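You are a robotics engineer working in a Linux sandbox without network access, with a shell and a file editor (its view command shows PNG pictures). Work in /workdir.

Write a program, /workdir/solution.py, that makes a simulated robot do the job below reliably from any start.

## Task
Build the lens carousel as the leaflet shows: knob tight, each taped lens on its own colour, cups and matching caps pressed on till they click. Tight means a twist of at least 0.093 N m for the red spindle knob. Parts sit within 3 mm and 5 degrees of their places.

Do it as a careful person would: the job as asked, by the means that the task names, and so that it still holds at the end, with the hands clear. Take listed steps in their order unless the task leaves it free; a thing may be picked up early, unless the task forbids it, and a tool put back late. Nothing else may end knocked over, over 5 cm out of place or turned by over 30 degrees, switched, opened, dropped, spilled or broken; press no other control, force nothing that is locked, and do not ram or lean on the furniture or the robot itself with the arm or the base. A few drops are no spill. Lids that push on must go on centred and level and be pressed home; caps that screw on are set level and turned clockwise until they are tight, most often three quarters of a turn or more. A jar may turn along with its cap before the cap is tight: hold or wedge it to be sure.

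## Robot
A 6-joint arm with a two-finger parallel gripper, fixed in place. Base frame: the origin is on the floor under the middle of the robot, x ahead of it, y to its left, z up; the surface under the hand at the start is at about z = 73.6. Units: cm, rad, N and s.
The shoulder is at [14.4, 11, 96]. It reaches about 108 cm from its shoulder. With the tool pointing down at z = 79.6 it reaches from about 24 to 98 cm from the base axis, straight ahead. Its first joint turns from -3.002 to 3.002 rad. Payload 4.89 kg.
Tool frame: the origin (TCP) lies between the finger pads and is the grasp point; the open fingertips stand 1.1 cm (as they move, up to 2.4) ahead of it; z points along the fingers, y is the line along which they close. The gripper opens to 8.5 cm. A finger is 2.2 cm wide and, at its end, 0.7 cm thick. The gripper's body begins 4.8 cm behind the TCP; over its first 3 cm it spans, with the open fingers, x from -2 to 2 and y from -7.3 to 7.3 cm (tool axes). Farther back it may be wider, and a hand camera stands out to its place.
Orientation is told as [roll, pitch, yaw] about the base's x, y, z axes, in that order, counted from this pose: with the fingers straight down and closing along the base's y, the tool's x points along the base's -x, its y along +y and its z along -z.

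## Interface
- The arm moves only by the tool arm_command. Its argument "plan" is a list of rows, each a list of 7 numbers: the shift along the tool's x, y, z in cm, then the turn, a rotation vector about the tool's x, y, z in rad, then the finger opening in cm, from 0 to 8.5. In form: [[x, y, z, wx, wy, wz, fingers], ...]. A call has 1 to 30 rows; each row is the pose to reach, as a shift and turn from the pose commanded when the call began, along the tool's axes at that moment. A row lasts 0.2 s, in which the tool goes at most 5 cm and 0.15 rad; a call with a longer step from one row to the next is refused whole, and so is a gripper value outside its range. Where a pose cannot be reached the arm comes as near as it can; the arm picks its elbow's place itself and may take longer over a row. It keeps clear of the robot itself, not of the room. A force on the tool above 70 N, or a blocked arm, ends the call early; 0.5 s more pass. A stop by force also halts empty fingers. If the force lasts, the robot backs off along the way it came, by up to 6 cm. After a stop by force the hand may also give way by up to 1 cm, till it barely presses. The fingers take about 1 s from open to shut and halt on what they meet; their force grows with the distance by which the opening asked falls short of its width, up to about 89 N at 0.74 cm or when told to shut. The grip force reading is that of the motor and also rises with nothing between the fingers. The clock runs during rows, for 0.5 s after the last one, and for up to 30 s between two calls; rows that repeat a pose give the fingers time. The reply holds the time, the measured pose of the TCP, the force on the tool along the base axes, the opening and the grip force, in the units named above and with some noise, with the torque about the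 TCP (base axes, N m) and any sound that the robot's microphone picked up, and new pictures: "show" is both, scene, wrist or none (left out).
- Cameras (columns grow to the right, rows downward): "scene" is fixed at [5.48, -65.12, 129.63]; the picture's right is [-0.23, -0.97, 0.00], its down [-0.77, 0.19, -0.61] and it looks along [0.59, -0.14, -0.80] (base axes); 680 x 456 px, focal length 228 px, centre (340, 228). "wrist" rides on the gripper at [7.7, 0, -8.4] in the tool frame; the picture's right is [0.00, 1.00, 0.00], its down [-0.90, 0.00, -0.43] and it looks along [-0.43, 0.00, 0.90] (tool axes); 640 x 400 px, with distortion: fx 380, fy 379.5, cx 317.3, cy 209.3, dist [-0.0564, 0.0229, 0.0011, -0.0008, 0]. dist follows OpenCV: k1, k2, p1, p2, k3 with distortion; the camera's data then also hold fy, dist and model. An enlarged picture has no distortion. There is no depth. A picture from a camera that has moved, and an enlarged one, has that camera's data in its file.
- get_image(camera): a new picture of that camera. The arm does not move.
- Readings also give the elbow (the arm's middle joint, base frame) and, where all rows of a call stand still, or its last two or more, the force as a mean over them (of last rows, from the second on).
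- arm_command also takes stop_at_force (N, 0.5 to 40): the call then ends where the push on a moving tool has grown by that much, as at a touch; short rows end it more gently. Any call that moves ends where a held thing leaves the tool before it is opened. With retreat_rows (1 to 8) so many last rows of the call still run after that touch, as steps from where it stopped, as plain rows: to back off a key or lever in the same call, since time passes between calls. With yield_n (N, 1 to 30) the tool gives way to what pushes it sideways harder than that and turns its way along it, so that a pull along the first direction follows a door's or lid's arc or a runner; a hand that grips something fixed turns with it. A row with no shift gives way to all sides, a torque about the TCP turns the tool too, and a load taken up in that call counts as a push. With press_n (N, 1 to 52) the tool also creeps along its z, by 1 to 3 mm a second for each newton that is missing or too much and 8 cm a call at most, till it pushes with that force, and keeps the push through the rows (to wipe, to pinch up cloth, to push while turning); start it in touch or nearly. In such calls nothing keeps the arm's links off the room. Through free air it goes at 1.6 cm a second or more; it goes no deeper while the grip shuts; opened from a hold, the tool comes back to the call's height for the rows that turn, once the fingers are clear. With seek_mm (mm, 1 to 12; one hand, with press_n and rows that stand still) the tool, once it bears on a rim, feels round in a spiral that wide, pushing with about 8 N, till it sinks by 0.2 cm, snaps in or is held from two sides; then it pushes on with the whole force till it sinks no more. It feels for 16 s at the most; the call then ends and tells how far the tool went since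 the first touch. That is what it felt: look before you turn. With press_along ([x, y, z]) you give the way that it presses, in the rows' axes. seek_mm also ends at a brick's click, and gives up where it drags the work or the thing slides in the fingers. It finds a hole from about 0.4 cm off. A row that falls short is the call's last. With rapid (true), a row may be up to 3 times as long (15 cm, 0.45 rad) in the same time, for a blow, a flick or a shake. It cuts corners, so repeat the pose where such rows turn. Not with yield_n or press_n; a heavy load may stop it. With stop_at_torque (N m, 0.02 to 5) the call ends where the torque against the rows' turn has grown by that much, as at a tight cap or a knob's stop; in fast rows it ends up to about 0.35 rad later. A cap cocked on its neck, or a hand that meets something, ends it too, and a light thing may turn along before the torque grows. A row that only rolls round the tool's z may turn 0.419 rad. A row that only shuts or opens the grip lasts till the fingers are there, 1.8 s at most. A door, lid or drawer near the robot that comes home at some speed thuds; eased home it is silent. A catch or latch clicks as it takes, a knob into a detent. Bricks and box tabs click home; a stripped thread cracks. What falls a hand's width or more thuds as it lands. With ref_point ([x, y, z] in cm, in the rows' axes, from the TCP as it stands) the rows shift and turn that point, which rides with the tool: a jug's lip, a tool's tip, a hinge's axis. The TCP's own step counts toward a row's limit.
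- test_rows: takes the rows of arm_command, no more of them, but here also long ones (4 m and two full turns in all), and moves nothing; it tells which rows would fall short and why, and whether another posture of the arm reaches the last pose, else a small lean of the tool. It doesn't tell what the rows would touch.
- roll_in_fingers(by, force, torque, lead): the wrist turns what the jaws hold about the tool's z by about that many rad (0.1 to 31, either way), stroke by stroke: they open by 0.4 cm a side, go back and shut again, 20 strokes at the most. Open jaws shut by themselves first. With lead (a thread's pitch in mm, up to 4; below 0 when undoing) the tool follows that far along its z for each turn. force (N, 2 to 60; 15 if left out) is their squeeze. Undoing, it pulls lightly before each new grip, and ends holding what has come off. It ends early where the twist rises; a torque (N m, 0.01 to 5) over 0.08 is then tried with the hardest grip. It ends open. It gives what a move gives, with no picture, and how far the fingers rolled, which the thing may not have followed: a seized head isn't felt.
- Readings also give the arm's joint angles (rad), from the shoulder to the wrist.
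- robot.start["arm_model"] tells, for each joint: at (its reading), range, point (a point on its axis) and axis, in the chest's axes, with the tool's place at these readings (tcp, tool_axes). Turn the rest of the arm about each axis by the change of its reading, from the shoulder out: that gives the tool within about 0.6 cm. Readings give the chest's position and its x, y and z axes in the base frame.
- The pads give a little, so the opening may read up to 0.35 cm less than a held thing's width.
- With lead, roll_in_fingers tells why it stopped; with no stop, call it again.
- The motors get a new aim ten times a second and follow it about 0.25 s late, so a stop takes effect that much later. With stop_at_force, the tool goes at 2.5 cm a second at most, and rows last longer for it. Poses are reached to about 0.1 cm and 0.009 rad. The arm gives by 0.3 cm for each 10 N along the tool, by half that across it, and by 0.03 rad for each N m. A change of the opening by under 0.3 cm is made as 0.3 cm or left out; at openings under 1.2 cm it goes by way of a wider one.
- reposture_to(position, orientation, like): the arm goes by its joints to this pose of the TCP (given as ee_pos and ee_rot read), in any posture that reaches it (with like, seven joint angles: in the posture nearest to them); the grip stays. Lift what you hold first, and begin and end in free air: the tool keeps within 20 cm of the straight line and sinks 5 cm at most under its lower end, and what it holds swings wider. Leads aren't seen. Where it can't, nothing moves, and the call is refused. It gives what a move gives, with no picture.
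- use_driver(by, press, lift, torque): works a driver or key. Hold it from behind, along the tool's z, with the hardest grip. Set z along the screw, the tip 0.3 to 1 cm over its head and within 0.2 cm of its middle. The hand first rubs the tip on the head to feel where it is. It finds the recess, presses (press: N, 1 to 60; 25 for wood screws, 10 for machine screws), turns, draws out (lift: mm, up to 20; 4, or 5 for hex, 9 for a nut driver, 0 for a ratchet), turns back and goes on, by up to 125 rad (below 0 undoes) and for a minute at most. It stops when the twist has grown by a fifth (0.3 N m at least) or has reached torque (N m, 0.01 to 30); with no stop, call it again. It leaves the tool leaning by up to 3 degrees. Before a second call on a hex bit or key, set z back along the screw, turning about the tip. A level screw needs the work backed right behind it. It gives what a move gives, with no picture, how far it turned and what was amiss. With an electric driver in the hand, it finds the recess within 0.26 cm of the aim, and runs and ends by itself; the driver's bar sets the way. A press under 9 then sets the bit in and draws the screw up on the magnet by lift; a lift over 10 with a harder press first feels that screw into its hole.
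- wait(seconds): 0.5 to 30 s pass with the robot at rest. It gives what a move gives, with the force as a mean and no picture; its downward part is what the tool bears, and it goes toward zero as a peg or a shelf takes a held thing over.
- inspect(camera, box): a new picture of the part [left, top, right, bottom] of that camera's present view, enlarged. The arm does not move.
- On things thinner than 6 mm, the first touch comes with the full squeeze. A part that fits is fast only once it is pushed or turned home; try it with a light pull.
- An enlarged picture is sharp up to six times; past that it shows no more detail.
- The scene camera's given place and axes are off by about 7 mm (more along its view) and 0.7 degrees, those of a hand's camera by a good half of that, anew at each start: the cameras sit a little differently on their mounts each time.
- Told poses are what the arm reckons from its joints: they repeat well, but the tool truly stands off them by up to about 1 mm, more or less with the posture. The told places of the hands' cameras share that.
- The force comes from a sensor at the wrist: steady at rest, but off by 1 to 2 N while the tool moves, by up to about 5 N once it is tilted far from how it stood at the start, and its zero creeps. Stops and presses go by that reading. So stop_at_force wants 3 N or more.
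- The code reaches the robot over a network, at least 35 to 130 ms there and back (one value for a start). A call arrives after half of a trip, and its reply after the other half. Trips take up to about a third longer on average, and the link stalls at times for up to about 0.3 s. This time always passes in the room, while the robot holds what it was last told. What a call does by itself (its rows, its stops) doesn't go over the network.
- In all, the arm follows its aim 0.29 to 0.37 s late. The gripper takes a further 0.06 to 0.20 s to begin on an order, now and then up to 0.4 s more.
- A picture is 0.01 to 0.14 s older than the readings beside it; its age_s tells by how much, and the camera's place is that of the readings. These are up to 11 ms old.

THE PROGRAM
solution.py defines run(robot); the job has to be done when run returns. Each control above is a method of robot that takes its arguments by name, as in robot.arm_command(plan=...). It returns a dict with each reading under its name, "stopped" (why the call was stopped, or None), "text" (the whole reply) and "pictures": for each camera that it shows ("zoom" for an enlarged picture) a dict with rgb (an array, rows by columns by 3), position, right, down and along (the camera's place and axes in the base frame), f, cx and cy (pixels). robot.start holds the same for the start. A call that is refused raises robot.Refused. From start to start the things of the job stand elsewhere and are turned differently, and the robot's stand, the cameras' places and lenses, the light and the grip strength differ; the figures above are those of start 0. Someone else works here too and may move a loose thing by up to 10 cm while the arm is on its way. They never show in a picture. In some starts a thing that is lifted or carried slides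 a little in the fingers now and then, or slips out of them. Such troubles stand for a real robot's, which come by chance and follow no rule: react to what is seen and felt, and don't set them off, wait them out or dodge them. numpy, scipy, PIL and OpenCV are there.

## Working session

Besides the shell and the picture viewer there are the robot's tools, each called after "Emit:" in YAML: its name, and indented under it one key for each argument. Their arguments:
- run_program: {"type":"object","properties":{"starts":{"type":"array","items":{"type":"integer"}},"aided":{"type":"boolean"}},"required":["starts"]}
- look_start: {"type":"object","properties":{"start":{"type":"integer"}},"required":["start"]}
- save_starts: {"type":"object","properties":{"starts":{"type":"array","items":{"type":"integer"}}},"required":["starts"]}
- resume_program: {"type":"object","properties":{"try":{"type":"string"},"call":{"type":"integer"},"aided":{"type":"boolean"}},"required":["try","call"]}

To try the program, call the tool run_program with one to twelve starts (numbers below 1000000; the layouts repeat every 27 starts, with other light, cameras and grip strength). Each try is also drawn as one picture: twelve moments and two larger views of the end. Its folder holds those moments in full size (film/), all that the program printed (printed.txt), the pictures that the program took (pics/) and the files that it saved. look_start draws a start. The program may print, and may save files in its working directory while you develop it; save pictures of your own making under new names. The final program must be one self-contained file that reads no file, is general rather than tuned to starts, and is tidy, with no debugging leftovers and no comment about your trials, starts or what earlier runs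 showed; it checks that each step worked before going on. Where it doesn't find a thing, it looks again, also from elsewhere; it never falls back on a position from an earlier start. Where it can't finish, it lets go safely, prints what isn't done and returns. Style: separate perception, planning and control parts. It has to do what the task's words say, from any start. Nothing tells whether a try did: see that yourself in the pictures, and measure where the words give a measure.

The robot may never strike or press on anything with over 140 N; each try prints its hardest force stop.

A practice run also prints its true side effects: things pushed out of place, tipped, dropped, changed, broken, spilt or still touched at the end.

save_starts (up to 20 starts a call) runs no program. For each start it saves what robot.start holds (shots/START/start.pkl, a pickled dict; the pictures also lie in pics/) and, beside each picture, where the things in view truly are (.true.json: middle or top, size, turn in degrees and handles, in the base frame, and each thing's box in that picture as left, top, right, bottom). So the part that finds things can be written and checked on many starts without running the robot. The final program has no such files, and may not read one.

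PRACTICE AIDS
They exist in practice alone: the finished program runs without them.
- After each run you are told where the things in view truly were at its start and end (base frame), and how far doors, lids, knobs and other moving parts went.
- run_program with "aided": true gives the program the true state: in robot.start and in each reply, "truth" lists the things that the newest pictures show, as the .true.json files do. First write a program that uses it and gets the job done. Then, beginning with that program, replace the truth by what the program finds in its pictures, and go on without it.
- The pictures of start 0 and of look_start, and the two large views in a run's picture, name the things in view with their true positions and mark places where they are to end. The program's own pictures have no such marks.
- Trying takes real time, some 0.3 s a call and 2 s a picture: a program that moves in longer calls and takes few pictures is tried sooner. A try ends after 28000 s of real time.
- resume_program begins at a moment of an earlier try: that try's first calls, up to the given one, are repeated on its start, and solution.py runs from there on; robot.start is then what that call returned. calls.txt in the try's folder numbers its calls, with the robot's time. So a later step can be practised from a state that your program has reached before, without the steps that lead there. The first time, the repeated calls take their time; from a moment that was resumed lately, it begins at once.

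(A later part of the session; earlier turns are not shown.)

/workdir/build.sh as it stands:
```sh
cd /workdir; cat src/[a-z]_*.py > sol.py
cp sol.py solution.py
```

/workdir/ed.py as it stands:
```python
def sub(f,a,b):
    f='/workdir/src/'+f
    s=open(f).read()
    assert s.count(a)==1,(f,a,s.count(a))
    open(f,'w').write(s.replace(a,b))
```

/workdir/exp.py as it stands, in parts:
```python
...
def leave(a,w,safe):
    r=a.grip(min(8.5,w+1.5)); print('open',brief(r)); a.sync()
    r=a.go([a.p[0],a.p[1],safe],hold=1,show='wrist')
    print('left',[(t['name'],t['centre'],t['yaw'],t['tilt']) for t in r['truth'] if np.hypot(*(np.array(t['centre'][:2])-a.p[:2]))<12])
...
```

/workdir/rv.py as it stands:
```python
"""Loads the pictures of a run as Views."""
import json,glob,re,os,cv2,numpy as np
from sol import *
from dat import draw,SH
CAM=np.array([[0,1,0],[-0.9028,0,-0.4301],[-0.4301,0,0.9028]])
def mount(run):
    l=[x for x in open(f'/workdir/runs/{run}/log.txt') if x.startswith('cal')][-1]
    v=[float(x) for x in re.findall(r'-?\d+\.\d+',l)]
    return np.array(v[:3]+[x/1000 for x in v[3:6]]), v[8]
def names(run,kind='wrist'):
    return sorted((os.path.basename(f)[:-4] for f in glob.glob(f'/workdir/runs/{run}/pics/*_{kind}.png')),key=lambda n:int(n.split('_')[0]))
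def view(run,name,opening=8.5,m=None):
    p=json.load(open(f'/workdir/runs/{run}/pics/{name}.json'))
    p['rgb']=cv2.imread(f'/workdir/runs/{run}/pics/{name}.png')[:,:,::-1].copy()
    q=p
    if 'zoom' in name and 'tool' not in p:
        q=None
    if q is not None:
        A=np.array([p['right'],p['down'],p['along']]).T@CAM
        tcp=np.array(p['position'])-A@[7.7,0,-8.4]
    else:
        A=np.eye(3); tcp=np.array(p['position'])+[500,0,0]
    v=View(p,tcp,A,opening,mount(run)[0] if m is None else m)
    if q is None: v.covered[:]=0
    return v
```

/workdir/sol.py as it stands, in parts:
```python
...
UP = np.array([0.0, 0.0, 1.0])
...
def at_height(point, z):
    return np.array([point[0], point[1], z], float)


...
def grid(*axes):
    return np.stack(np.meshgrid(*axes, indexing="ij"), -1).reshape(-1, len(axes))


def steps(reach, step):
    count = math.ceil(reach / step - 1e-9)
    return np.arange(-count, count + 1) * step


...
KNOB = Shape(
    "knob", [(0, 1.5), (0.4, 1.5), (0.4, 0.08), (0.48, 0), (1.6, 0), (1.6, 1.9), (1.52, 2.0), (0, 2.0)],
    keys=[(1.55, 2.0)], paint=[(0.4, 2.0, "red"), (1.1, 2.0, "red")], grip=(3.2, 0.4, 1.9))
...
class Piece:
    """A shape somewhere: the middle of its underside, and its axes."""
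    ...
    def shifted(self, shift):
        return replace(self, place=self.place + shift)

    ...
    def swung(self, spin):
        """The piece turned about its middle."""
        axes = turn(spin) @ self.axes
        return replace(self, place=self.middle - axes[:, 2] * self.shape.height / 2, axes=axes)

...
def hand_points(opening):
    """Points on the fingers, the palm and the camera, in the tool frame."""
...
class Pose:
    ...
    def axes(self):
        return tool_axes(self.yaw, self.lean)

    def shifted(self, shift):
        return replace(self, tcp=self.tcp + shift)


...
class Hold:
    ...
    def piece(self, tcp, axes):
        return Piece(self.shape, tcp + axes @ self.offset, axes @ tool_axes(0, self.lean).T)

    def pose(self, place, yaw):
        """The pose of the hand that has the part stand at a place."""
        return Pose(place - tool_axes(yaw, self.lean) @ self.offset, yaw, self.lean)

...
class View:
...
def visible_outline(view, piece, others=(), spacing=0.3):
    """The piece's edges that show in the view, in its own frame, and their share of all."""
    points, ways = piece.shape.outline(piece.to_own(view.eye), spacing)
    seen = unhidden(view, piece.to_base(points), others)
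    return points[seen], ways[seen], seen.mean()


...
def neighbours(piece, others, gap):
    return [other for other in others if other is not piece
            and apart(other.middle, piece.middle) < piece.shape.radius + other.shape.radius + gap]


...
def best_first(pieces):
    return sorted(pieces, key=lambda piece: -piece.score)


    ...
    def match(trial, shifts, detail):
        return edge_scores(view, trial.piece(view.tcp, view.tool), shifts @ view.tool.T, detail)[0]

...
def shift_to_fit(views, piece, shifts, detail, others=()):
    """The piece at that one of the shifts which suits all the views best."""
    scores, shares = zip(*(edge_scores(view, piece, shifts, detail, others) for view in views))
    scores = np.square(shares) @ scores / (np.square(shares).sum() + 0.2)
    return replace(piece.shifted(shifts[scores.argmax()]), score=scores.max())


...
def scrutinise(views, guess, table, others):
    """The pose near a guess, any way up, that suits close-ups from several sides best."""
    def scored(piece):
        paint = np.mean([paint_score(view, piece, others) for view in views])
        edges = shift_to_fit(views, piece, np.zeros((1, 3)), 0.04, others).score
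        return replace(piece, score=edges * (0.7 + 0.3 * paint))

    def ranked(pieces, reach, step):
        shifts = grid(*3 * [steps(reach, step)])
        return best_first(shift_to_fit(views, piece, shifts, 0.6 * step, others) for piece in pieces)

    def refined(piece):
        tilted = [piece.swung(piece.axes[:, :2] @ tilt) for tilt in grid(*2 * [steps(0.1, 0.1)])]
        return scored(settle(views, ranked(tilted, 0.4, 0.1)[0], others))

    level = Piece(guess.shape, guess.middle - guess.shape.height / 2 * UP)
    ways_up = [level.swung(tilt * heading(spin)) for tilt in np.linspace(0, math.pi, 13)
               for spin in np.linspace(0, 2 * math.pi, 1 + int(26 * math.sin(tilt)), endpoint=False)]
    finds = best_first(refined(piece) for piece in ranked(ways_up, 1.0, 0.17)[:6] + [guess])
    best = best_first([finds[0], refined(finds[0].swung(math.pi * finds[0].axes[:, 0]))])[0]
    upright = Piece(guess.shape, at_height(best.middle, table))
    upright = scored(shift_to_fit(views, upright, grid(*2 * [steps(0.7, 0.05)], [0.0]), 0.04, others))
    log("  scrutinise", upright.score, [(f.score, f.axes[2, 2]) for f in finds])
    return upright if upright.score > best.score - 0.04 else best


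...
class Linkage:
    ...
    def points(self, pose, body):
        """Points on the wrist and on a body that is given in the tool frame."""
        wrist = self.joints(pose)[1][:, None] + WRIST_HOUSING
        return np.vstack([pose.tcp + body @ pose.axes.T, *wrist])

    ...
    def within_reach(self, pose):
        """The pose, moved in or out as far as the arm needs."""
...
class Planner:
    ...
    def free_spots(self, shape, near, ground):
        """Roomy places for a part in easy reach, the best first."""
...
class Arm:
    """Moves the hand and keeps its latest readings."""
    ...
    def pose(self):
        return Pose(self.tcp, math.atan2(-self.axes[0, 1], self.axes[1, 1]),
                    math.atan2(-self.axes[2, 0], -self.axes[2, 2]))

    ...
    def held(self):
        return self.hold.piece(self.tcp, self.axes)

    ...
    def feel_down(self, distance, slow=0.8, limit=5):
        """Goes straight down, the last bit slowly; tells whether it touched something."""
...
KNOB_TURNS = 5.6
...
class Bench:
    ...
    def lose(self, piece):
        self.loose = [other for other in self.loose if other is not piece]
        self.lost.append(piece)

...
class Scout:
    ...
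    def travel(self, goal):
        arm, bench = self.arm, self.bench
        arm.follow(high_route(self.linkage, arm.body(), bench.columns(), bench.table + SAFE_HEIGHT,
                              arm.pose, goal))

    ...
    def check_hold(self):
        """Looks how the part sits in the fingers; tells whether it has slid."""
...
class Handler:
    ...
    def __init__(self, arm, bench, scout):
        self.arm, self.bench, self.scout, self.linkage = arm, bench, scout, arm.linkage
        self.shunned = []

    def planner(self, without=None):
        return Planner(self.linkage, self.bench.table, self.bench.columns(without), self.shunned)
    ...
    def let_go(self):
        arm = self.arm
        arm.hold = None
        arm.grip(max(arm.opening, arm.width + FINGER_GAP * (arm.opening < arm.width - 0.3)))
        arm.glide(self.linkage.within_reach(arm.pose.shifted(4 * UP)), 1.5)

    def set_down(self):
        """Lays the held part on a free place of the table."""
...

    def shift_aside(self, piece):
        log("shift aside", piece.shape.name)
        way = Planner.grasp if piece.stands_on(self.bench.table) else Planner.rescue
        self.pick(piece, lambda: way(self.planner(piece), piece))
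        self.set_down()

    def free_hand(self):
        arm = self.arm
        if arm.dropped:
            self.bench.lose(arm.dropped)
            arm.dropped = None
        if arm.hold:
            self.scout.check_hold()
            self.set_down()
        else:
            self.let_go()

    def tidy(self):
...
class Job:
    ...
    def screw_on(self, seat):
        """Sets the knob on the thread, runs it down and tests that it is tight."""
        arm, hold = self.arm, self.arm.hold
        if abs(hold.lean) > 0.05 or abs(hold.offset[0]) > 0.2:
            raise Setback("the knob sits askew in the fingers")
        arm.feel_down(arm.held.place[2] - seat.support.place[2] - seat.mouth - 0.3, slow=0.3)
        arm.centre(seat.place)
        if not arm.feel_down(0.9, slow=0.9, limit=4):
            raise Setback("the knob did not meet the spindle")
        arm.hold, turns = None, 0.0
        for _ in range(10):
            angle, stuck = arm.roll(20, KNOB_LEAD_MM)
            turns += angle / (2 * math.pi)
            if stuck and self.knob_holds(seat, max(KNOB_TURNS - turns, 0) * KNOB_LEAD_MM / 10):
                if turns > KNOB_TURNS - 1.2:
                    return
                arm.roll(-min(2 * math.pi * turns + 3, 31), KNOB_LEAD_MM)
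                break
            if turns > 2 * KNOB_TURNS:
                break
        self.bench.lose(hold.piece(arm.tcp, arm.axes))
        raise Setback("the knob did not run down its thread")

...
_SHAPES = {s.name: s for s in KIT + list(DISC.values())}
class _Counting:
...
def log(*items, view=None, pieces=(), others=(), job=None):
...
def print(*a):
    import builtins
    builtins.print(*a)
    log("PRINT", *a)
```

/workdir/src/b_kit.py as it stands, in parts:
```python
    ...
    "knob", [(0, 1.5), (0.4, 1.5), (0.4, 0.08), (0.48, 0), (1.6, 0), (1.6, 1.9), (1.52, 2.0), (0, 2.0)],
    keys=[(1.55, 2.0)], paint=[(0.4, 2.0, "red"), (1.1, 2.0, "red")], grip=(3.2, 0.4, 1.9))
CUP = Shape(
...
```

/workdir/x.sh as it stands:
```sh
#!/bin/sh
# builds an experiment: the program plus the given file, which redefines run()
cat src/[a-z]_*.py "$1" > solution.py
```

View /workdir/tmp/m.png

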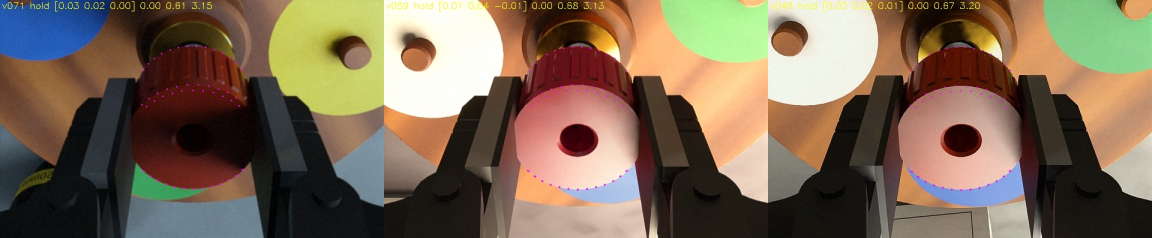

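```bash
cd /workdir && cat > tmp/p.py <<'EOF'
from ed import sub
sub('g_fallen.py','''    finds = best_first(refined(piece) for piece in ranked(ways_up, 1.0, 0.17)[:6] + [guess])
    best = best_first([finds[0], refined(finds[0].swung(math.pi * finds[0].axes[:, 0]))])[0]
    upright = Piece(guess.shape, at_height(best.middle, table))
    upright = scored(shift_to_fit(views, upright, grid(*2 * [steps(0.7, 0.05)], [0.0]), 0.04, others))
    log("  scrutinise", upright.score, [(f.score, f.axes[2, 2]) for f in finds])
    return upright if upright.score > best.score - 0.04 else best
''','''    best = best_first(refined(piece) for piece in ranked(ways_up, 1.0, 0.17)[:6] + [guess])[0]
    upright = Piece(guess.shape, at_height(best.middle, table))
    upright = scored(shift_to_fit(views, upright, grid(*2 * [steps(0.7, 0.05)], [0.0]), 0.04, others))
    if upright.score > best.score - 0.04:
        best = upright
    flipped = refined(best.swung(math.pi * best.axes[:, 0]))
    log("  scrutinise", upright.score, [(f.score, evidence(f), f.axes[2, 2]) for f in (best, flipped)])
    return max(best, flipped, key=evidence)
''')
sub('g_fallen.py','''    level = Piece(guess.shape, guess.middle''','''    def evidence(piece):
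        return (piece.score - 0.25) * sum(len(visible_outline(view, piece, others)[0]) for view in views)

    level = Piece(guess.shape, guess.middle''')
sub('t_job.py','''        if arm.hold:
            self.scout.check_hold()
            self.set_down()
        else:
            self.let_go()
''','''        if not arm.hold:
            self.let_go()
        elif self.stuck_with is arm.hold.shape:
            self.leave()
        else:
            self.stuck_with = arm.hold.shape
            self.scout.check_hold()
            self.set_down()
        self.stuck_with = None
''')
sub('t_job.py','''    def shift_aside(self, piece):''','''    def leave(self):
        """Lowers a part that sits in the fingers in an unknown way till it rests, and lets go."""
        arm, bench = self.arm, self.bench
        if neighbours(arm.held, bench.loose + bench.built, 0):
            for spot in self.planner().free_spots(arm.hold.shape, arm.tcp, bench.ground)[:1]:
                self.scout.travel(self.linkage.within_reach(arm.pose.shifted(at_height(spot - arm.held.middle, 0))))
        arm.feel_down(self.linkage.points(arm.pose, hand_points(arm.width))[:, 2].min() - bench.table - 0.3)
        bench.lose(arm.held)
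        self.let_go()

    def shift_aside(self, piece):''')
sub('t_job.py','''        self.shunned = []

    def planner''','''        self.shunned, self.stuck_with = [], None

    def planner''')
sub('t_job.py','''            turns += angle / (2 * math.pi)
''','''            turns += angle / (2 * math.pi)
            if arm.width < KNOB.width - 0.5 or turns > 2 * KNOB_TURNS:
                break
''')
sub('t_job.py','''                break
            if turns > 2 * KNOB_TURNS:
                break
''','''                break
''')
EOF
PYTHONPATH=. python3 tmp/p.py && sh build.sh && cat > t4.py <<'EOF'
from rv import *
import sol,time,pickle
sol.log=lambda *a,**k: print(' ',[np.round(x,2).tolist() if not isinstance(x,str) else x for x in a])
from builtins import print
for run in sorted(os.path.basename(r) for r in glob.glob('runs/028_*')):
    T=mount(run)[1]
    Z=names(run,'zoom')
    small={n:cv2.resize(cv2.imread(f'runs/{run}/pics/{n}.png'),(32,32),interpolation=cv2.INTER_AREA).astype(float) for n in Z}
    for l in open(f'runs/{run}/log.txt'):
        if not l.startswith('locate'): continue
        name=re.match(r'locate (.*?) \d',l)[1]; v=[float(x) for x in re.findall(r'-?\d+\.\d+',l)]
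        if v[-1]<0.36: continue
        im=cv2.resize(cv2.imread(f'runs/{run}/{l.split("@")[1].strip()}.jpg'),(32,32),interpolation=cv2.INTER_AREA).astype(float)
        k=int(np.argmin([abs(small[n]-im).mean() for n in Z]))
        sh=sol._SHAPES[name]
        ax=Rotation.align_vectors([v[4:7]],[UP])[0].as_matrix()
        g=Piece(sh,np.array(v[1:4])-ax[:,2]*sh.height/2,ax)
        print(run,l.strip()[:90])
        p=scrutinise([view(run,n) for n in Z[k-1:k+2]],g,T,[])
        print('      ->',p.axes[:,2].round(2),round(p.score,2))
EOF
timeout 570 python3 t4.py 2>&1 | cut -c1-150
```

```text
028_start14 locate glide ring 0.55 [63.29 -43.87 75.49] [-0.00 0.00 1.00] 0.68 @v005
  ['  scrutinise', 0.14, [[0.53, 122.16, 1.0], [0.51, 91.0, -1.0]]]
      -> [-0.  0.  1.] 0.53
028_start14 locate collar 0.61 [64.94 -40.03 77.73] [0.05 0.03 1.00] 0.53 @v033
  ['  scrutinise', 0.06, [[0.53, 105.63, 1.0], [0.5, 72.31, -1.0]]]
      -> [0.05 0.03 1.  ] 0.53
028_start14 locate knob 0.76 [69.87 -23.39 74.26] [0.00 0.00 1.00] 0.55 @v052
  ['  scrutinise', 0.55, [[0.55, 94.35, 1.0], [0.57, 110.31, -1.0]]]
      -> [ 0.01 -0.   -1.  ] 0.57
028_start14 locate knob 0.74 [66.54 -24.93 74.37] [-0.01 -0.00 1.00] 0.59 @v065
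  ['  scrutinise', 0.53, [[0.59, 109.3, 1.0], [0.57, 111.34, -1.0]]]
      -> [ 0.01  0.   -1.  ] 0.57
028_start14 locate knob 0.35 [61.39 -39.19 78.89] [0.56 -0.83 0.00] 0.50 @v074
  ['  scrutinise', 0.15, [[0.51, 72.45, 0.0], [0.39, 37.65, -0.03]]]
      -> [ 0.56 -0.83  0.  ] 0.51
028_start14 locate knob 0.42 [66.58 -25.00 74.82] [-0.95 0.31 -0.01] 0.58 @v079
  ['  scrutinise', 0.27, [[0.57, 102.29, -0.01], [0.51, 77.36, -0.02]]]
      -> [-0.95  0.31 -0.01] 0.57
028_start14 locate knob 0.74 [66.62 -24.51 74.26] [0.00 0.00 1.00] 0.66 @v084
  ['  scrutinise', 0.65, [[0.65, 128.17, 1.0], [0.32, 25.67, -1.0]]]
      -> [0. 0. 1.] 0.65
028_start14 locate cup 0.58 [60.75 -50.31 78.95] [-0.23 -0.06 0.97] 0.62 @v116
  ['  scrutinise', 0.12, [[0.62, 276.21, 0.97], [0.46, 74.09, -0.97]]]
      -> [-0.24 -0.06  0.97] 0.62
028_start14 locate white-taped lens 0.55 [69.98 -32.26 76.91] [0.00 0.00 1.00] 0.56 @v147
  ['  scrutinise', 0.56, [[0.56, 328.09, 1.0], [0.34, 51.89, -1.0]]]
      -> [0. 0. 1.] 0.56
028_start14 locate green-taped lens 0.31 [61.67 -49.47 76.41] [0.09 0.26 -0.96] 0.40 @v166
  ['  scrutinise', 0.27, [[0.34, 47.03, -0.97], [0.26, 13.22, 0.99]]]
      -> [ 0.1   0.23 -0.97] 0.34
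028_start14 locate green-taped lens 0.48 [49.94 -58.79 76.19] [-0.88 -0.48 0.00] 0.51 @v167
  ['  scrutinise', 0.11, [[0.5, 208.68, -0.0], [0.11, -114.69, 0.0]]]
      -> [-0.88 -0.48 -0.  ] 0.5
028_start14 locate white-dotted cap 0.80 [46.07 -51.23 73.83] [0.00 0.00 1.00] 0.80 @v192
  ['  scrutinise', 0.8, [[0.8, 185.95, 1.0], [0.34, 41.14, -1.0]]]
      -> [0. 0. 1.] 0.8
028_start14 locate blue-dotted cap 0.37 [48.29 -40.47 73.83] [-0.01 -0.01 -1.00] 0.49 @v224
  ['  scrutinise', 0.39, [[0.49, 113.95, -1.0], [0.39, 48.15, 1.0]]]
      -> [-0.01 -0.01 -1.  ] 0.49
028_start14 locate blue-dotted cap 0.45 [44.04 -49.94 76.00] [-0.81 0.59 -0.00] 0.66 @v229
  ['  scrutinise', 0.07, [[0.66, 166.67, -0.0], [0.47, 83.91, -0.0]]]
      -> [-0.81  0.59 -0.  ] 0.66
028_start14 locate blue-dotted cap 0.81 [43.92 -49.94 73.83] [0.00 0.00 1.00] 0.78 @v235
  ['  scrutinise', 0.78, [[0.78, 187.63, 1.0], [0.32, 33.12, -1.0]]]
      -> [0. 0. 1.] 0.78
028_start28 locate glide ring 0.77 [74.36 -15.15 73.77] [0.00 0.00 1.00] 0.69 @v004
  ['  scrutinise', 0.69, [[0.69, 194.03, 1.0], [0.68, 150.9, -1.0]]]
      -> [0. 0. 1.] 0.69
028_start28 locate platter 0.62 [88.73 -22.13 75.07] [0.00 0.00 1.00] 0.64 @v016
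  ['  scrutinise', 0.64, [[0.64, 332.81, 1.0], [0.26, 4.31, -0.99]]]
      -> [0. 0. 1.] 0.64
028_start28 locate collar 0.67 [73.12 -19.34 73.57] [0.00 0.00 1.00] 0.62 @v029
  ['  scrutinise', 0.62, [[0.62, 140.51, 1.0], [0.57, 93.76, -1.0]]]
      -> [0. 0. 1.] 0.62
028_start28 locate knob 0.38 [77.55 1.88 74.77] [-0.78 0.63 -0.03] 0.54 @v042
  ['  scrutinise', 0.25, [[0.59, 101.35, -0.0], [0.49, 77.05, -0.02]]]
      -> [-0.78  0.63 -0.  ] 0.59
028_start28 locate knob 0.73 [77.03 0.94 74.17] [0.00 0.00 1.00] 0.64 @v047
  ['  scrutinise', 0.64, [[0.64, 124.07, 1.0], [0.32, 25.22, -1.0]]]
      -> [0. 0. 1.] 0.64
028_start28 locate cup 0.60 [61.57 -29.11 74.22] [0.00 0.00 1.00] 0.60 @v063
  ['  scrutinise', 0.6, [[0.6, 260.48, 1.0], [0.41, 57.02, -1.0]]]
      -> [0. 0. 1.] 0.6
028_start28 locate white-taped lens 0.46 [72.18 -42.27 81.84] [0.00 -0.00 1.00] 0.53 @v101
  ['  scrutinise', 0.11, [[0.52, 288.6, 1.0], [0.29, 20.55, -1.0]]]
      -> [ 0. -0.  1.] 0.52
028_start29 locate collar 0.42 [62.73 -30.91 73.63] [0.00 0.00 1.00] 0.41 @v024
  ['  scrutinise', 0.07, [[0.28, 6.62, -0.27], [0.23, -5.11, 0.3]]]
      -> [-0.86 -0.44 -0.27] 0.28
028_start32 locate glide ring 0.74 [61.33 -30.99 75.19] [0.00 0.00 1.00] 0.71 @v005
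  ['  scrutinise', 0.71, [[0.71, 201.96, 1.0], [0.69, 157.34, -1.0]]]
      -> [0. 0. 1.] 0.71
028_start32 locate platter 0.51 [72.95 -29.67 77.27] [0.03 0.09 1.00] 0.53 @v016
  ['  scrutinise', 0.31, [[0.64, 332.19, 1.0], [0.2, -16.08, -0.98]]]
      -> [0.05 0.06 1.  ] 0.64
028_start32 locate collar 0.57 [54.89 -37.13 79.39] [-0.33 0.11 0.94] 0.60 @v035
  ['  scrutinise', 0.05, [[0.61, 132.54, 0.94], [0.53, 80.03, -0.94]]]
      -> [-0.33  0.11  0.94] 0.61
028_start32 locate collar 0.70 [66.44 -23.74 74.99] [0.00 0.00 1.00] 0.62 @v040
  ['  scrutinise', 0.62, [[0.62, 140.79, 1.0], [0.55, 88.23, -1.0]]]
      -> [0. 0. 1.] 0.62
028_start32 locate knob 0.42 [66.14 -17.44 76.19] [-0.64 0.77 -0.00] 0.57 @v054
  ['  scrutinise', 0.22, [[0.6, 103.34, -0.0], [0.49, 76.37, -0.0]]]
      -> [-0.63  0.78 -0.  ] 0.6
028_start32 locate knob 0.72 [66.30 -16.04 75.59] [0.00 0.00 1.00] 0.67 @v060
  ['  scrutinise', 0.67, [[0.67, 134.35, 1.0], [0.32, 23.82, -1.0]]]
      -> [0. 0. 1.] 0.67
028_start32 locate cup 0.61 [49.51 -30.53 75.64] [0.00 0.00 1.00] 0.57 @v074
  ['  scrutinise', 0.57, [[0.57, 240.89, 1.0], [0.37, 42.32, -1.0]]]
      -> [0. 0. 1.] 0.57
028_start32 locate green-taped lens 0.43 [52.15 -28.84 77.89] [0.00 0.00 1.00] 0.53 @v124
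  ['  scrutinise', 0.53, [[0.53, 326.55, 1.0], [0.35, 65.76, -1.0]]]
      -> [0. 0. 1.] 0.53
028_start32 locate blue-taped lens 0.43 [49.73 -51.91 77.49] [0.00 0.00 1.00] 0.58 @v138
  ['  scrutinise', 0.58, [[0.58, 361.22, 1.0], [0.44, 112.24, -1.0]]]
      -> [0. 0. 1.] 0.58
028_start32 locate white-dotted cap 0.72 [46.04 -43.03 75.17] [0.00 0.00 1.00] 0.70 @v150
  ['  scrutinise', 0.69, [[0.69, 151.28, 1.0], [0.29, 16.25, -0.99]]]
      -> [0. 0. 1.] 0.69
028_start32 locate green-dotted cap 0.77 [60.76 -25.73 75.17] [0.00 0.00 1.00] 0.72 @v169
  ['  scrutinise', 0.72, [[0.72, 167.93, 1.0], [0.28, 17.01, -1.0]]]
      -> [0. 0. 1.] 0.72
028_start36 locate collar 0.56 [81.76 -31.66 78.67] [-0.02 -0.03 1.00] 0.59 @v021
  ['  scrutinise', 0.07, [[0.59, 129.25, 1.0], [0.51, 76.02, -1.0]]]
      -> [-0.01 -0.02  1.  ] 0.59
028_start36 locate knob 0.74 [61.33 -16.61 75.33] [0.01 -0.00 1.00] 0.59 @v038
  ['  scrutinise', 0.51, [[0.59, 108.01, 1.0], [0.57, 109.97, -1.0]]]
      -> [-0.01  0.   -1.  ] 0.57
028_start36 locate knob 0.40 [81.16 -34.59 79.83] [0.96 -0.29 -0.00] 0.52 @v063
  ['  scrutinise', 0.19, [[0.51, 78.47, -0.0], [0.45, 63.47, 0.0]]]
      -> [ 0.96 -0.29 -0.  ] 0.51
028_start36 locate knob 0.36 [71.02 -23.83 75.86] [-0.58 0.82 -0.00] 0.63 @v069
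  ['  scrutinise', 0.26, [[0.63, 113.49, -0.0], [0.48, 71.82, -0.02]]]
      -> [-0.58  0.82 -0.  ] 0.63
028_start36 locate knob 0.72 [71.29 -23.85 75.20] [0.00 0.00 1.00] 0.64 @v075
  ['  scrutinise', 0.63, [[0.63, 121.55, 1.0], [0.3, 18.63, -1.0]]]
      -> [0. 0. 1.] 0.63
028_start36 locate cup 0.62 [73.79 -42.11 75.25] [0.00 0.00 1.00] 0.58 @v090
  ['  scrutinise', 0.58, [[0.58, 249.02, 1.0], [0.46, 75.5, -1.0]]]
      -> [0. 0. 1.] 0.58
028_start36 locate blue-taped lens 0.48 [84.24 -52.70 77.10] [0.00 0.00 1.00] 0.53 @v149
  ['  scrutinise', 0.52, [[0.52, 292.57, 1.0], [0.39, 79.37, -1.0]]]
      -> [0. 0. 1.] 0.52
028_start36 locate white-dotted cap 0.79 [53.58 -53.88 74.78] [0.00 0.00 1.00] 0.75 @v160
  ['  scrutinise', 0.75, [[0.75, 169.05, 1.0], [0.3, 21.96, -1.0]]]
      -> [0. 0. 1.] 0.75
028_start36 locate green-dotted cap 0.77 [76.64 -19.60 74.78] [0.00 0.00 1.00] 0.70 @v182
  ['  scrutinise', 0.7, [[0.7, 160.17, 1.0], [0.28, 13.28, -1.0]]]
      -> [0. 0. 1.] 0.7
028_start7 locate glide ring 0.79 [56.37 -44.33 76.82] [0.01 -0.01 1.00] 0.72 @v005
  ['  scrutinise', 0.12, [[0.72, 203.44, 1.0], [0.69, 155.06, -1.0]]]
      -> [ 0.01 -0.01  1.  ] 0.72
028_start7 locate collar 0.68 [56.15 -32.43 75.00] [0.00 0.00 1.00] 0.56 @v028
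  ['  scrutinise', 0.57, [[0.57, 119.52, 1.0], [0.52, 80.62, -1.0]]]
      -> [0. 0. 1.] 0.57
028_start7 locate knob 0.75 [59.09 -27.57 75.73] [-0.00 -0.00 1.00] 0.59 @v042
  ['  scrutinise', 0.5, [[0.59, 109.68, 1.0], [0.58, 111.52, -1.0]]]
      -> [-0.    0.01 -1.  ] 0.58
028_start7 locate knob 0.66 [63.05 -50.85 79.64] [0.00 -0.00 1.00] 0.65 @v051
  ['  scrutinise', 0.19, [[0.65, 127.35, 1.0], [0.3, 17.19, -1.0]]]
      -> [ 0. -0.  1.] 0.65
028_start7 locate white-taped lens 0.53 [42.01 -62.66 78.25] [0.00 0.00 1.00] 0.58 @v100
  ['  scrutinise', 0.58, [[0.58, 348.91, 1.0], [0.31, 35.44, -1.0]]]
      -> [0. 0. 1.] 0.58
028_start7 locate green-taped lens 0.43 [48.76 -34.46 77.90] [0.00 0.00 1.00] 0.61 @v119
  ['  scrutinise', 0.6, [[0.6, 414.76, 1.0], [0.36, 69.52, -1.0]]]
      -> [0. 0. 1.] 0.6
028_start7 locate blue-taped lens 0.49 [59.87 -56.09 82.51] [0.00 0.00 1.00] 0.55 @v134
  ['  scrutinise', 0.13, [[0.55, 331.93, 1.0], [0.43, 107.89, -1.0]]]
      -> [0. 0. 1.] 0.55
028_start7 locate yellow-dotted cap 0.64 [51.80 -45.77 84.23] [0.00 -0.01 1.00] 0.71 @v164
  ['  scrutinise', 0.1, [[0.71, 160.88, 1.0], [0.27, 9.87, -1.0]]]
      -> [ 0.   -0.01  1.  ] 0.71
```

```bash
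cd /workdir && cat > tmp/p.py <<'EOF'
from ed import sub
sub('b_kit.py','''    keys=[(1.55, 2.0)], paint=[(0.4, 2.0, "red"), (1.1, 2.0, "red")], grip=(3.2, 0.4, 1.9))''','''    keys=[(1.55, 2.0)], marks=[(0.44, 0.04)], paint=[(0.4, 2.0, "red"), (1.1, 2.0, "red")],
    grip=(3.2, 0.4, 1.9))''')
EOF
PYTHONPATH=. python3 tmp/p.py && sh build.sh && sed -i 's/if v\[-1\]<0.36: continue/if v[-1]<0.36 or name!="knob": continue/' t4.py && timeout 570 python3 t4.py 2>&1 | grep scrut | cut -c1-150
cat > e3.py <<'EOF'


_note = Arm.note
_last = {}


def _note2(self, reply):
    _note(self, reply)


def _wrap(name):
    orig = getattr(_Counting, "__getattr__")
    def ga(self, n):
        call = orig(self, n)
        def c(**k):
            r = call(**k)
            if n in ("get_image", "inspect") and r.get("truth"):
                t = r["truth"]
                items = t.items() if isinstance(t, dict) else [(x.get("name"), x) for x in t]
                s = [(a, b) for a, b in items if "knob" in str(a) or "foot" in str(a) or "spindle" in str(a)]
                s = str([(a, {k: v for k, v in b.items() if k not in ("box", "size", "name")}) for a, b in s])
                if s != _last.get(0) and len(s) > 4:
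                    log("TRUTH", s)
                    _last[0] = s
            return r
        return c
    _Counting.__getattr__ = ga


_wrap(0)
EOF
cat shots/0/pics/*wrist*.true.json | head -c 600; sh x.sh e3.py
```

```text
  ['  scrutinise', 0.55, [[0.55, 94.37, 1.0], [0.59, 136.33, -1.0]]]
  ['  scrutinise', 0.53, [[0.59, 109.3, 1.0], [0.59, 138.14, -1.0]]]
  ['  scrutinise', 0.15, [[0.5, 73.69, 0.0], [0.37, 35.87, -0.03]]]
  ['  scrutinise', 0.27, [[0.55, 101.29, -0.01], [0.49, 76.04, -0.02]]]
  ['  scrutinise', 0.65, [[0.65, 128.17, 1.0], [0.27, 9.68, -1.0]]]
  ['  scrutinise', 0.25, [[0.59, 105.57, -0.0], [0.47, 75.95, -0.02]]]
  ['  scrutinise', 0.64, [[0.64, 124.07, 1.0], [0.27, 9.98, -1.0]]]
  ['  scrutinise', 0.22, [[0.59, 105.81, -0.0], [0.48, 78.09, -0.0]]]
  ['  scrutinise', 0.67, [[0.67, 134.35, 1.0], [0.27, 7.93, -1.0]]]
  ['  scrutinise', 0.51, [[0.59, 108.01, 1.0], [0.59, 136.74, -1.0]]]
  ['  scrutinise', 0.19, [[0.51, 82.27, -0.0], [0.46, 66.96, 0.0]]]
  ['  scrutinise', 0.25, [[0.62, 114.53, -0.0], [0.46, 70.07, -0.02]]]
  ['  scrutinise', 0.63, [[0.63, 121.55, 1.0], [0.26, 2.43, -1.0]]]
  ['  scrutinise', 0.5, [[0.59, 109.68, 1.0], [0.59, 139.48, -1.0]]]
  ['  scrutinise', 0.19, [[0.65, 127.35, 1.0], [0.25, 1.54, -1.0]]]
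{"time_s": 0.0, "things": [{"name": "iron carousel foot", "centre": [41.5, -53.7, 77.8], "size": [15.0, 15.0, 8.4], "yaw": -132.0, "tilt": 0, "foot_top_z": [73.6, 82.0], "box": [-25, -2, 22, 64]}, {"name": "nylon glide ring", "centre": [68.1, -30.3, 74.2], "size": [5.6, 5.6, 1.2], "yaw": -127.0, "tilt": 0, "foot_top_z": [73.6, 74.8], "box": [198, 214, 249, 260]}, {"name": "pegged wooden platter", "centre": [70.8, -53.5, 75.5], "size": [20.4, 20.4, 3.8], "yaw": 128.0, "tilt": 0, "foot_top_z": [73.6, 77.4], "box": [-26, 175, 122, 324]}, {"name": "brass collar", "centre": [39.9, -38.6, 74.0], "si
```

Emit:
run_program:
  starts: [18,37,38,40]
  aided: true

```text
start 18: the program ran to its end; ended at 1520 s after 848 calls; force stops 0; side effects: none; picture: runs/029_start18/film.png
truly, at the start (base frame, cm): iron carousel foot middle [44.4, -59.9, 78.8], turned -146.0 degrees; nylon glide ring middle [63.2, -27.7, 75.2], turned 32.0 degrees; pegged wooden platter middle [70.7, -47.0, 76.5], turned -160.0 degrees; brass collar middle [49.6, -46.5, 75.0], turned -100.0 degrees; blue-taped lens middle [9.9, -60.5, 77.5], turned -168.0 degrees; green-taped lens middle [27.7, -88.9, 77.9], turned 78.0 degrees; yellow-taped lens middle [39.2, -78.9, 77.0], turned 17.0 degrees; white-taped lens middle [50.3, -72.0, 78.3], turned -85.0 degrees; red spindle knob middle [56.8, -65.1, 75.6], turned -138.0 degrees; grey lens cup middle [50.5, -36.4, 75.7], turned 71.0 degrees; blue-dotted cap middle [16.6, -82.8, 75.2], turned 73.0 degrees; grey lens cup middle [39.3, -48.4, 75.7], turned -51.0 degrees; green-dotted cap middle [12.3, -74.4, 75.2], turned -75.0 degrees; grey lens cup middle [21.4, -53.4, 75.7], turned 29.0 degrees; yellow-dotted cap middle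 [0.7, -67.5, 75.2], turned -96.0 degrees; grey lens cup middle [23.7, -70.9, 75.7], turned -143.0 degrees
truly, at the end (base frame, cm): pegged wooden platter middle [44.4, -59.9, 79.3], turned -180.0 degrees; brass collar middle [44.4, -59.9, 81.6], turned -79.0 degrees; blue-taped lens middle [49.0, -55.2, 82.5], turned -136.0 degrees; green-taped lens middle [39.8, -55.2, 82.9], turned 96.0 degrees; yellow-taped lens middle [39.8, -64.6, 82.0], turned -41.0 degrees; white-taped lens middle [49.2, -64.6, 83.3], turned -90.0 degrees; red spindle knob middle [44.4, -59.9, 83.1], turned -175.0 degrees; grey lens cup middle [39.7, -55.2, 79.7], turned 50.0 degrees; blue-dotted cap middle [49.0, -55.2, 85.2], turned 109.0 degrees; grey lens cup middle [49.1, -55.2, 79.7], turned -85.0 degrees; green-dotted cap middle [39.8, -55.2, 86.1], turned -49.0 degrees; grey lens cup middle [39.8, -64.6, 79.7], turned 20.0 degrees; yellow-dotted cap middle [39.8, -64.6, 84.2], turned -82.0 degrees; grey lens cup middle [49.1, -64.5, 79.7], turned -124.0 degrees; white-dotted cap middle [49.2, -64.6, 86.8], turned -45.0 degrees
Trying again: the white-dotted cap is not where it was.
The carousel is built.

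start 37: the program ran to its end; ended at 1455 s after 815 calls; force stops 0; side effects: none; picture: runs/029_start37/film.png
truly, at the start (base frame, cm): iron carousel foot middle [83.8, -35.7, 79.1], turned -31.0 degrees; nylon glide ring middle [66.8, 8.9, 75.5], turned -62.0 degrees; pegged wooden platter middle [86.7, -11.5, 76.8], turned 55.0 degrees; brass collar middle [60.5, -31.8, 75.3], turned -158.0 degrees; blue-taped lens middle [40.3, -60.1, 77.8], turned -58.0 degrees; green-taped lens middle [44.1, -43.6, 78.2], turned 57.0 degrees; yellow-taped lens middle [64.6, -16.7, 77.3], turned -87.0 degrees; white-taped lens middle [57.9, -40.6, 78.6], turned 89.0 degrees; red spindle knob middle [58.0, -7.9, 75.9], turned -89.0 degrees; grey lens cup middle [69.9, -7.8, 76.0], turned 153.0 degrees; blue-dotted cap middle [46.4, -72.4, 75.5], turned -58.0 degrees; grey lens cup middle [52.1, -15.0, 76.0], turned -1.0 degrees; green-dotted cap middle [52.9, -53.9, 75.5], turned -11.0 degrees; grey lens cup middle [50.7, -30.4, 76.0], turned -110.0 degrees; yellow-dotted cap middle [28.0, -54.1, 75.5], turned 151.0 degrees; grey lens cup middle [72.5, -27.1, 76.0], turned -26.0 degrees
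truly, at the end (base frame, cm): pegged wooden platter middle [83.8, -35.6, 79.6], turned 10.0 degrees; brass collar middle [83.8, -35.6, 81.9], turned -137.0 degrees; blue-taped lens middle [80.1, -41.0, 82.8], turned -28.0 degrees; green-taped lens middle [89.1, -39.5, 83.2], turned 5.0 degrees; yellow-taped lens middle [87.7, -30.3, 82.3], turned -56.0 degrees; white-taped lens middle [78.5, -31.8, 83.6], turned 101.0 degrees; red spindle knob middle [83.8, -35.7, 83.4], turned -96.0 degrees; grey lens cup middle [87.6, -30.3, 80.0], turned -177.0 degrees; blue-dotted cap middle [80.1, -41.0, 85.5], turned -27.0 degrees; grey lens cup middle [80.0, -41.0, 80.0], turned -40.0 degrees; green-dotted cap middle [89.1, -39.5, 86.3], turned -40.0 degrees; grey lens cup middle [89.2, -39.5, 80.0], turned -145.0 degrees; yellow-dotted cap middle [87.7, -30.3, 84.4], turned -126.0 degrees; grey lens cup middle [78.4, -31.8, 80.0], turned -29.0 degrees; white-dotted cap middle [78.5, -31.8, 87.0], turned -60.0 degrees
Trying again: the green-taped lens is not where it was.
The carousel is built.

start 38: the program ran to its end; ended at 1364 s after 829 calls; force stops 0; side effects: none; picture: runs/029_start38/film.png
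truly, at the start (base frame, cm): iron carousel foot middle [70.2, -33.1, 79.0], turned -125.0 degrees; nylon glide ring middle [68.9, -1.6, 75.4], turned 69.0 degrees; pegged wooden platter middle [93.3, -22.7, 76.7], turned -129.0 degrees; brass collar middle [75.5, -10.9, 75.2], turned -119.0 degrees; blue-taped lens middle [54.9, -33.8, 77.7], turned 53.0 degrees; green-taped lens middle [49.8, -53.1, 78.1], turned 41.0 degrees; yellow-taped lens middle [66.8, -54.9, 77.2], turned -5.0 degrees; white-taped lens middle [58.5, -47.6, 78.5], turned -77.0 degrees; red spindle knob middle [79.5, -2.2, 75.8], turned -130.0 degrees; grey lens cup middle [85.1, -42.0, 75.9], turned 111.0 degrees; blue-dotted cap middle [52.6, -71.3, 75.4], turned 152.0 degrees; grey lens cup middle [48.1, -28.1, 75.9], turned 77.0 degrees; green-dotted cap middle [42.3, -40.3, 75.4], turned -36.0 degrees; grey lens cup middle [55.6, -18.1, 75.9], turned 19.0 degrees; yellow-dotted cap middle [51.1, -42.4, 75.4], turned -128.0 degrees; grey lens cup middle [56.4, -60.0, 75.9], turned -1.0 degrees
truly, at the end (base frame, cm): pegged wooden platter middle [70.1, -33.1, 79.5], turned -150.0 degrees; brass collar middle [70.1, -33.1, 81.8], turned -144.0 degrees; blue-taped lens middle [71.8, -26.8, 82.8], turned -24.0 degrees; green-taped lens middle [63.7, -31.4, 83.2], turned 63.0 degrees; yellow-taped lens middle [68.4, -39.5, 82.2], turned -57.0 degrees; white-taped lens middle [76.5, -34.8, 83.5], turned -59.0 degrees; red spindle knob middle [70.2, -33.1, 83.3], turned -165.0 degrees; grey lens cup middle [76.5, -34.8, 79.9], turned 148.0 degrees; blue-dotted cap middle [71.8, -26.8, 85.5], turned -174.0 degrees; grey lens cup middle [63.8, -31.4, 79.9], turned 87.0 degrees; green-dotted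 cap middle [63.7, -31.4, 86.3], turned -7.0 degrees; grey lens cup middle [68.4, -39.5, 79.9], turned -6.0 degrees; yellow-dotted cap middle [68.4, -39.5, 84.4], turned -135.0 degrees; grey lens cup middle [71.9, -26.7, 79.9], turned -7.0 degrees; white-dotted cap middle [76.5, -34.8, 87.0], turned -36.0 degrees
The carousel is built.

start 40: the program ran to its end; ended at 1495 s after 842 calls; force stops 0; side effects: none; picture: runs/029_start40/film.png
truly, at the start (base frame, cm): iron carousel foot middle [68.3, -52.0, 78.1], turned -51.0 degrees; nylon glide ring middle [72.4, -12.5, 74.5], turned 127.0 degrees; pegged wooden platter middle [81.4, -29.7, 75.8], turned -143.0 degrees; brass collar middle [49.8, -30.0, 74.3], turned -113.0 degrees; blue-taped lens middle [50.6, -46.8, 76.8], turned -21.0 degrees; green-taped lens middle [40.4, -58.3, 77.2], turned -172.0 degrees; yellow-taped lens middle [29.3, -43.8, 76.2], turned 7.0 degrees; white-taped lens middle [38.5, -74.0, 77.5], turned -38.0 degrees; red spindle knob middle [57.3, -24.9, 74.9], turned -100.0 degrees; grey lens cup middle [58.5, -36.7, 74.9], turned -22.0 degrees; blue-dotted cap middle [29.2, -74.8, 74.5], turned 134.0 degrees; grey lens cup middle [61.4, -12.6, 74.9], turned -140.0 degrees; green-dotted cap middle [18.7, -68.1, 74.5], turned 62.0 degrees; grey lens cup middle [40.6, -32.9, 74.9], turned -54.0 degrees; yellow-dotted cap middle [19.4, -51.4, 74.5], turned 129.0 degrees; grey lens cup middle [25.0, -56.4, 74.9], turned 137.0 degrees
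truly, at the end (base frame, cm): pegged wooden platter middle [68.3, -51.9, 78.6], turned -177.0 degrees; brass collar middle [68.3, -51.9, 80.9], turned -125.0 degrees; blue-taped lens middle [72.7, -47.0, 81.8], turned -91.0 degrees; green-taped lens middle [63.5, -47.6, 82.2], turned -152.0 degrees; yellow-taped lens middle [63.9, -56.8, 81.2], turned 87.0 degrees; white-taped lens middle [73.2, -56.4, 82.5], turned -12.0 degrees; red spindle knob middle [68.3, -51.9, 82.4], turned -119.0 degrees; grey lens cup middle [73.2, -56.3, 78.9], turned -28.0 degrees; blue-dotted cap middle [72.7, -47.0, 84.5], turned 171.0 degrees; grey lens cup middle [63.4, -47.5, 78.9], turned -160.0 degrees; green-dotted cap middle [63.5, -47.6, 85.3], turned 101.0 degrees; grey lens cup middle [63.9, -56.8, 78.9], turned -87.0 degrees; yellow-dotted cap middle [63.9, -56.8, 83.4], turned 168.0 degrees; grey lens cup middle [72.7, -47.0, 78.9], turned 128.0 degrees; white-dotted cap middle [73.2, -56.4, 86.0], turned 74.0 degrees
Trying again: the glide ring is not where it was.
The carousel is built.
```

```bash
cd /workdir && cat > tmp/k.py <<'EOF'
import sys,ast,glob
for f in sorted(glob.glob('runs/029_*/log.txt')):
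    print(f); on=False; last=None
    for l in open(f):
        if l.startswith('== fit knob'): on=True
        if not on: continue
        if l.startswith('twist') or l.startswith('rolled'): print('  ',l.strip()[:200])
        if l.startswith('TRUTH'):
            t=[(a[:4],b['yaw'],b['centre'][2]) for a,b in ast.literal_eval(l[6:])]
            k={a:(y,z) for a,y,z in t}
            new={a:v for a,v in k.items() if not last or last.get(a)!=v}
            if new: print('     ',new)
            last={**(last or {}),**k}
EOF
python3 tmp/k.py
```

```text
runs/029_start18/log.txt
      {'iron': (-146.0, 78.8), 'red ': (-138.0, 77.1)}
      {'red ': (-170.0, 85.2)}
      {'red ': (-170.0, 85.3)}
   rolled [44.33 -59.73 85.34] None 18.33 4.57
   rolled [44.33 -59.88 85.06] None 15.71 4.57
   rolled [44.39 -59.79 85.05] the twist at the wrist rose to the torque asked for 3.16 4.57
   twist -0.02 [0.00 0.11 0.11 0.11 0.13 0.13 0.13 0.12 0.12 0.57]
      {'iron': (-151.0, 78.8), 'red ': (-175.0, 83.1)}
runs/029_start37/log.txt
      {'iron': (-31.0, 79.1), 'red ': (-89.0, 77.4)}
      {'red ': (-94.0, 77.4)}
      {'red ': (-96.0, 85.5)}
      {'red ': (-96.0, 85.6)}
   rolled [83.71 -35.60 85.58] None 18.33 4.75
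   rolled [83.80 -35.62 85.38] None 15.71 4.75
   rolled [83.76 -35.63 85.37] the twist at the wrist rose to the torque asked for 3.18 4.75
   twist 0.01 [0.00 0.09 0.10 0.10 0.09 0.10 0.09 0.09 0.44]
      {'red ': (-96.0, 83.4)}
runs/029_start38/log.txt
      {'iron': (-125.0, 79.0), 'red ': (-130.0, 77.4)}
      {'red ': (-146.0, 79.0)}
      {'red ': (-156.0, 85.4)}
      {'red ': (-156.0, 85.5)}
   rolled [70.10 -33.06 85.53] None 18.33 4.75
   rolled [70.14 -33.11 85.35] None 15.71 4.75
   rolled [70.02 -33.09 85.33] the twist at the wrist rose to the torque asked for 3.58 4.75
   twist 0.01 [0.00 0.09 0.08 0.08 0.08 0.09 0.28]
      {'iron': (-134.0, 79.0), 'red ': (-165.0, 83.3)}
runs/029_start40/log.txt
      {'iron': (-51.0, 78.1), 'red ': (-100.0, 76.4)}
      {'red ': (-103.0, 80.1)}
      {'red ': (-104.0, 84.5)}
      {'red ': (-104.0, 84.6)}
   rolled [68.17 -51.88 84.77] None 18.33 4.71
   rolled [68.35 -51.95 84.54] None 15.71 4.71
   rolled [68.32 -51.91 84.48] the twist at the wrist rose to the torque asked for 3.58 4.71
   twist 0.00 [0.00 0.09 0.30]
      {'iron': (-66.0, 78.1), 'red ': (-119.0, 82.4)}
```

```bash
cd /workdir && sh build.sh && tail -3 solution.py
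```

```text
    import builtins
    builtins.print(*a)
    log("PRINT", *a)
```

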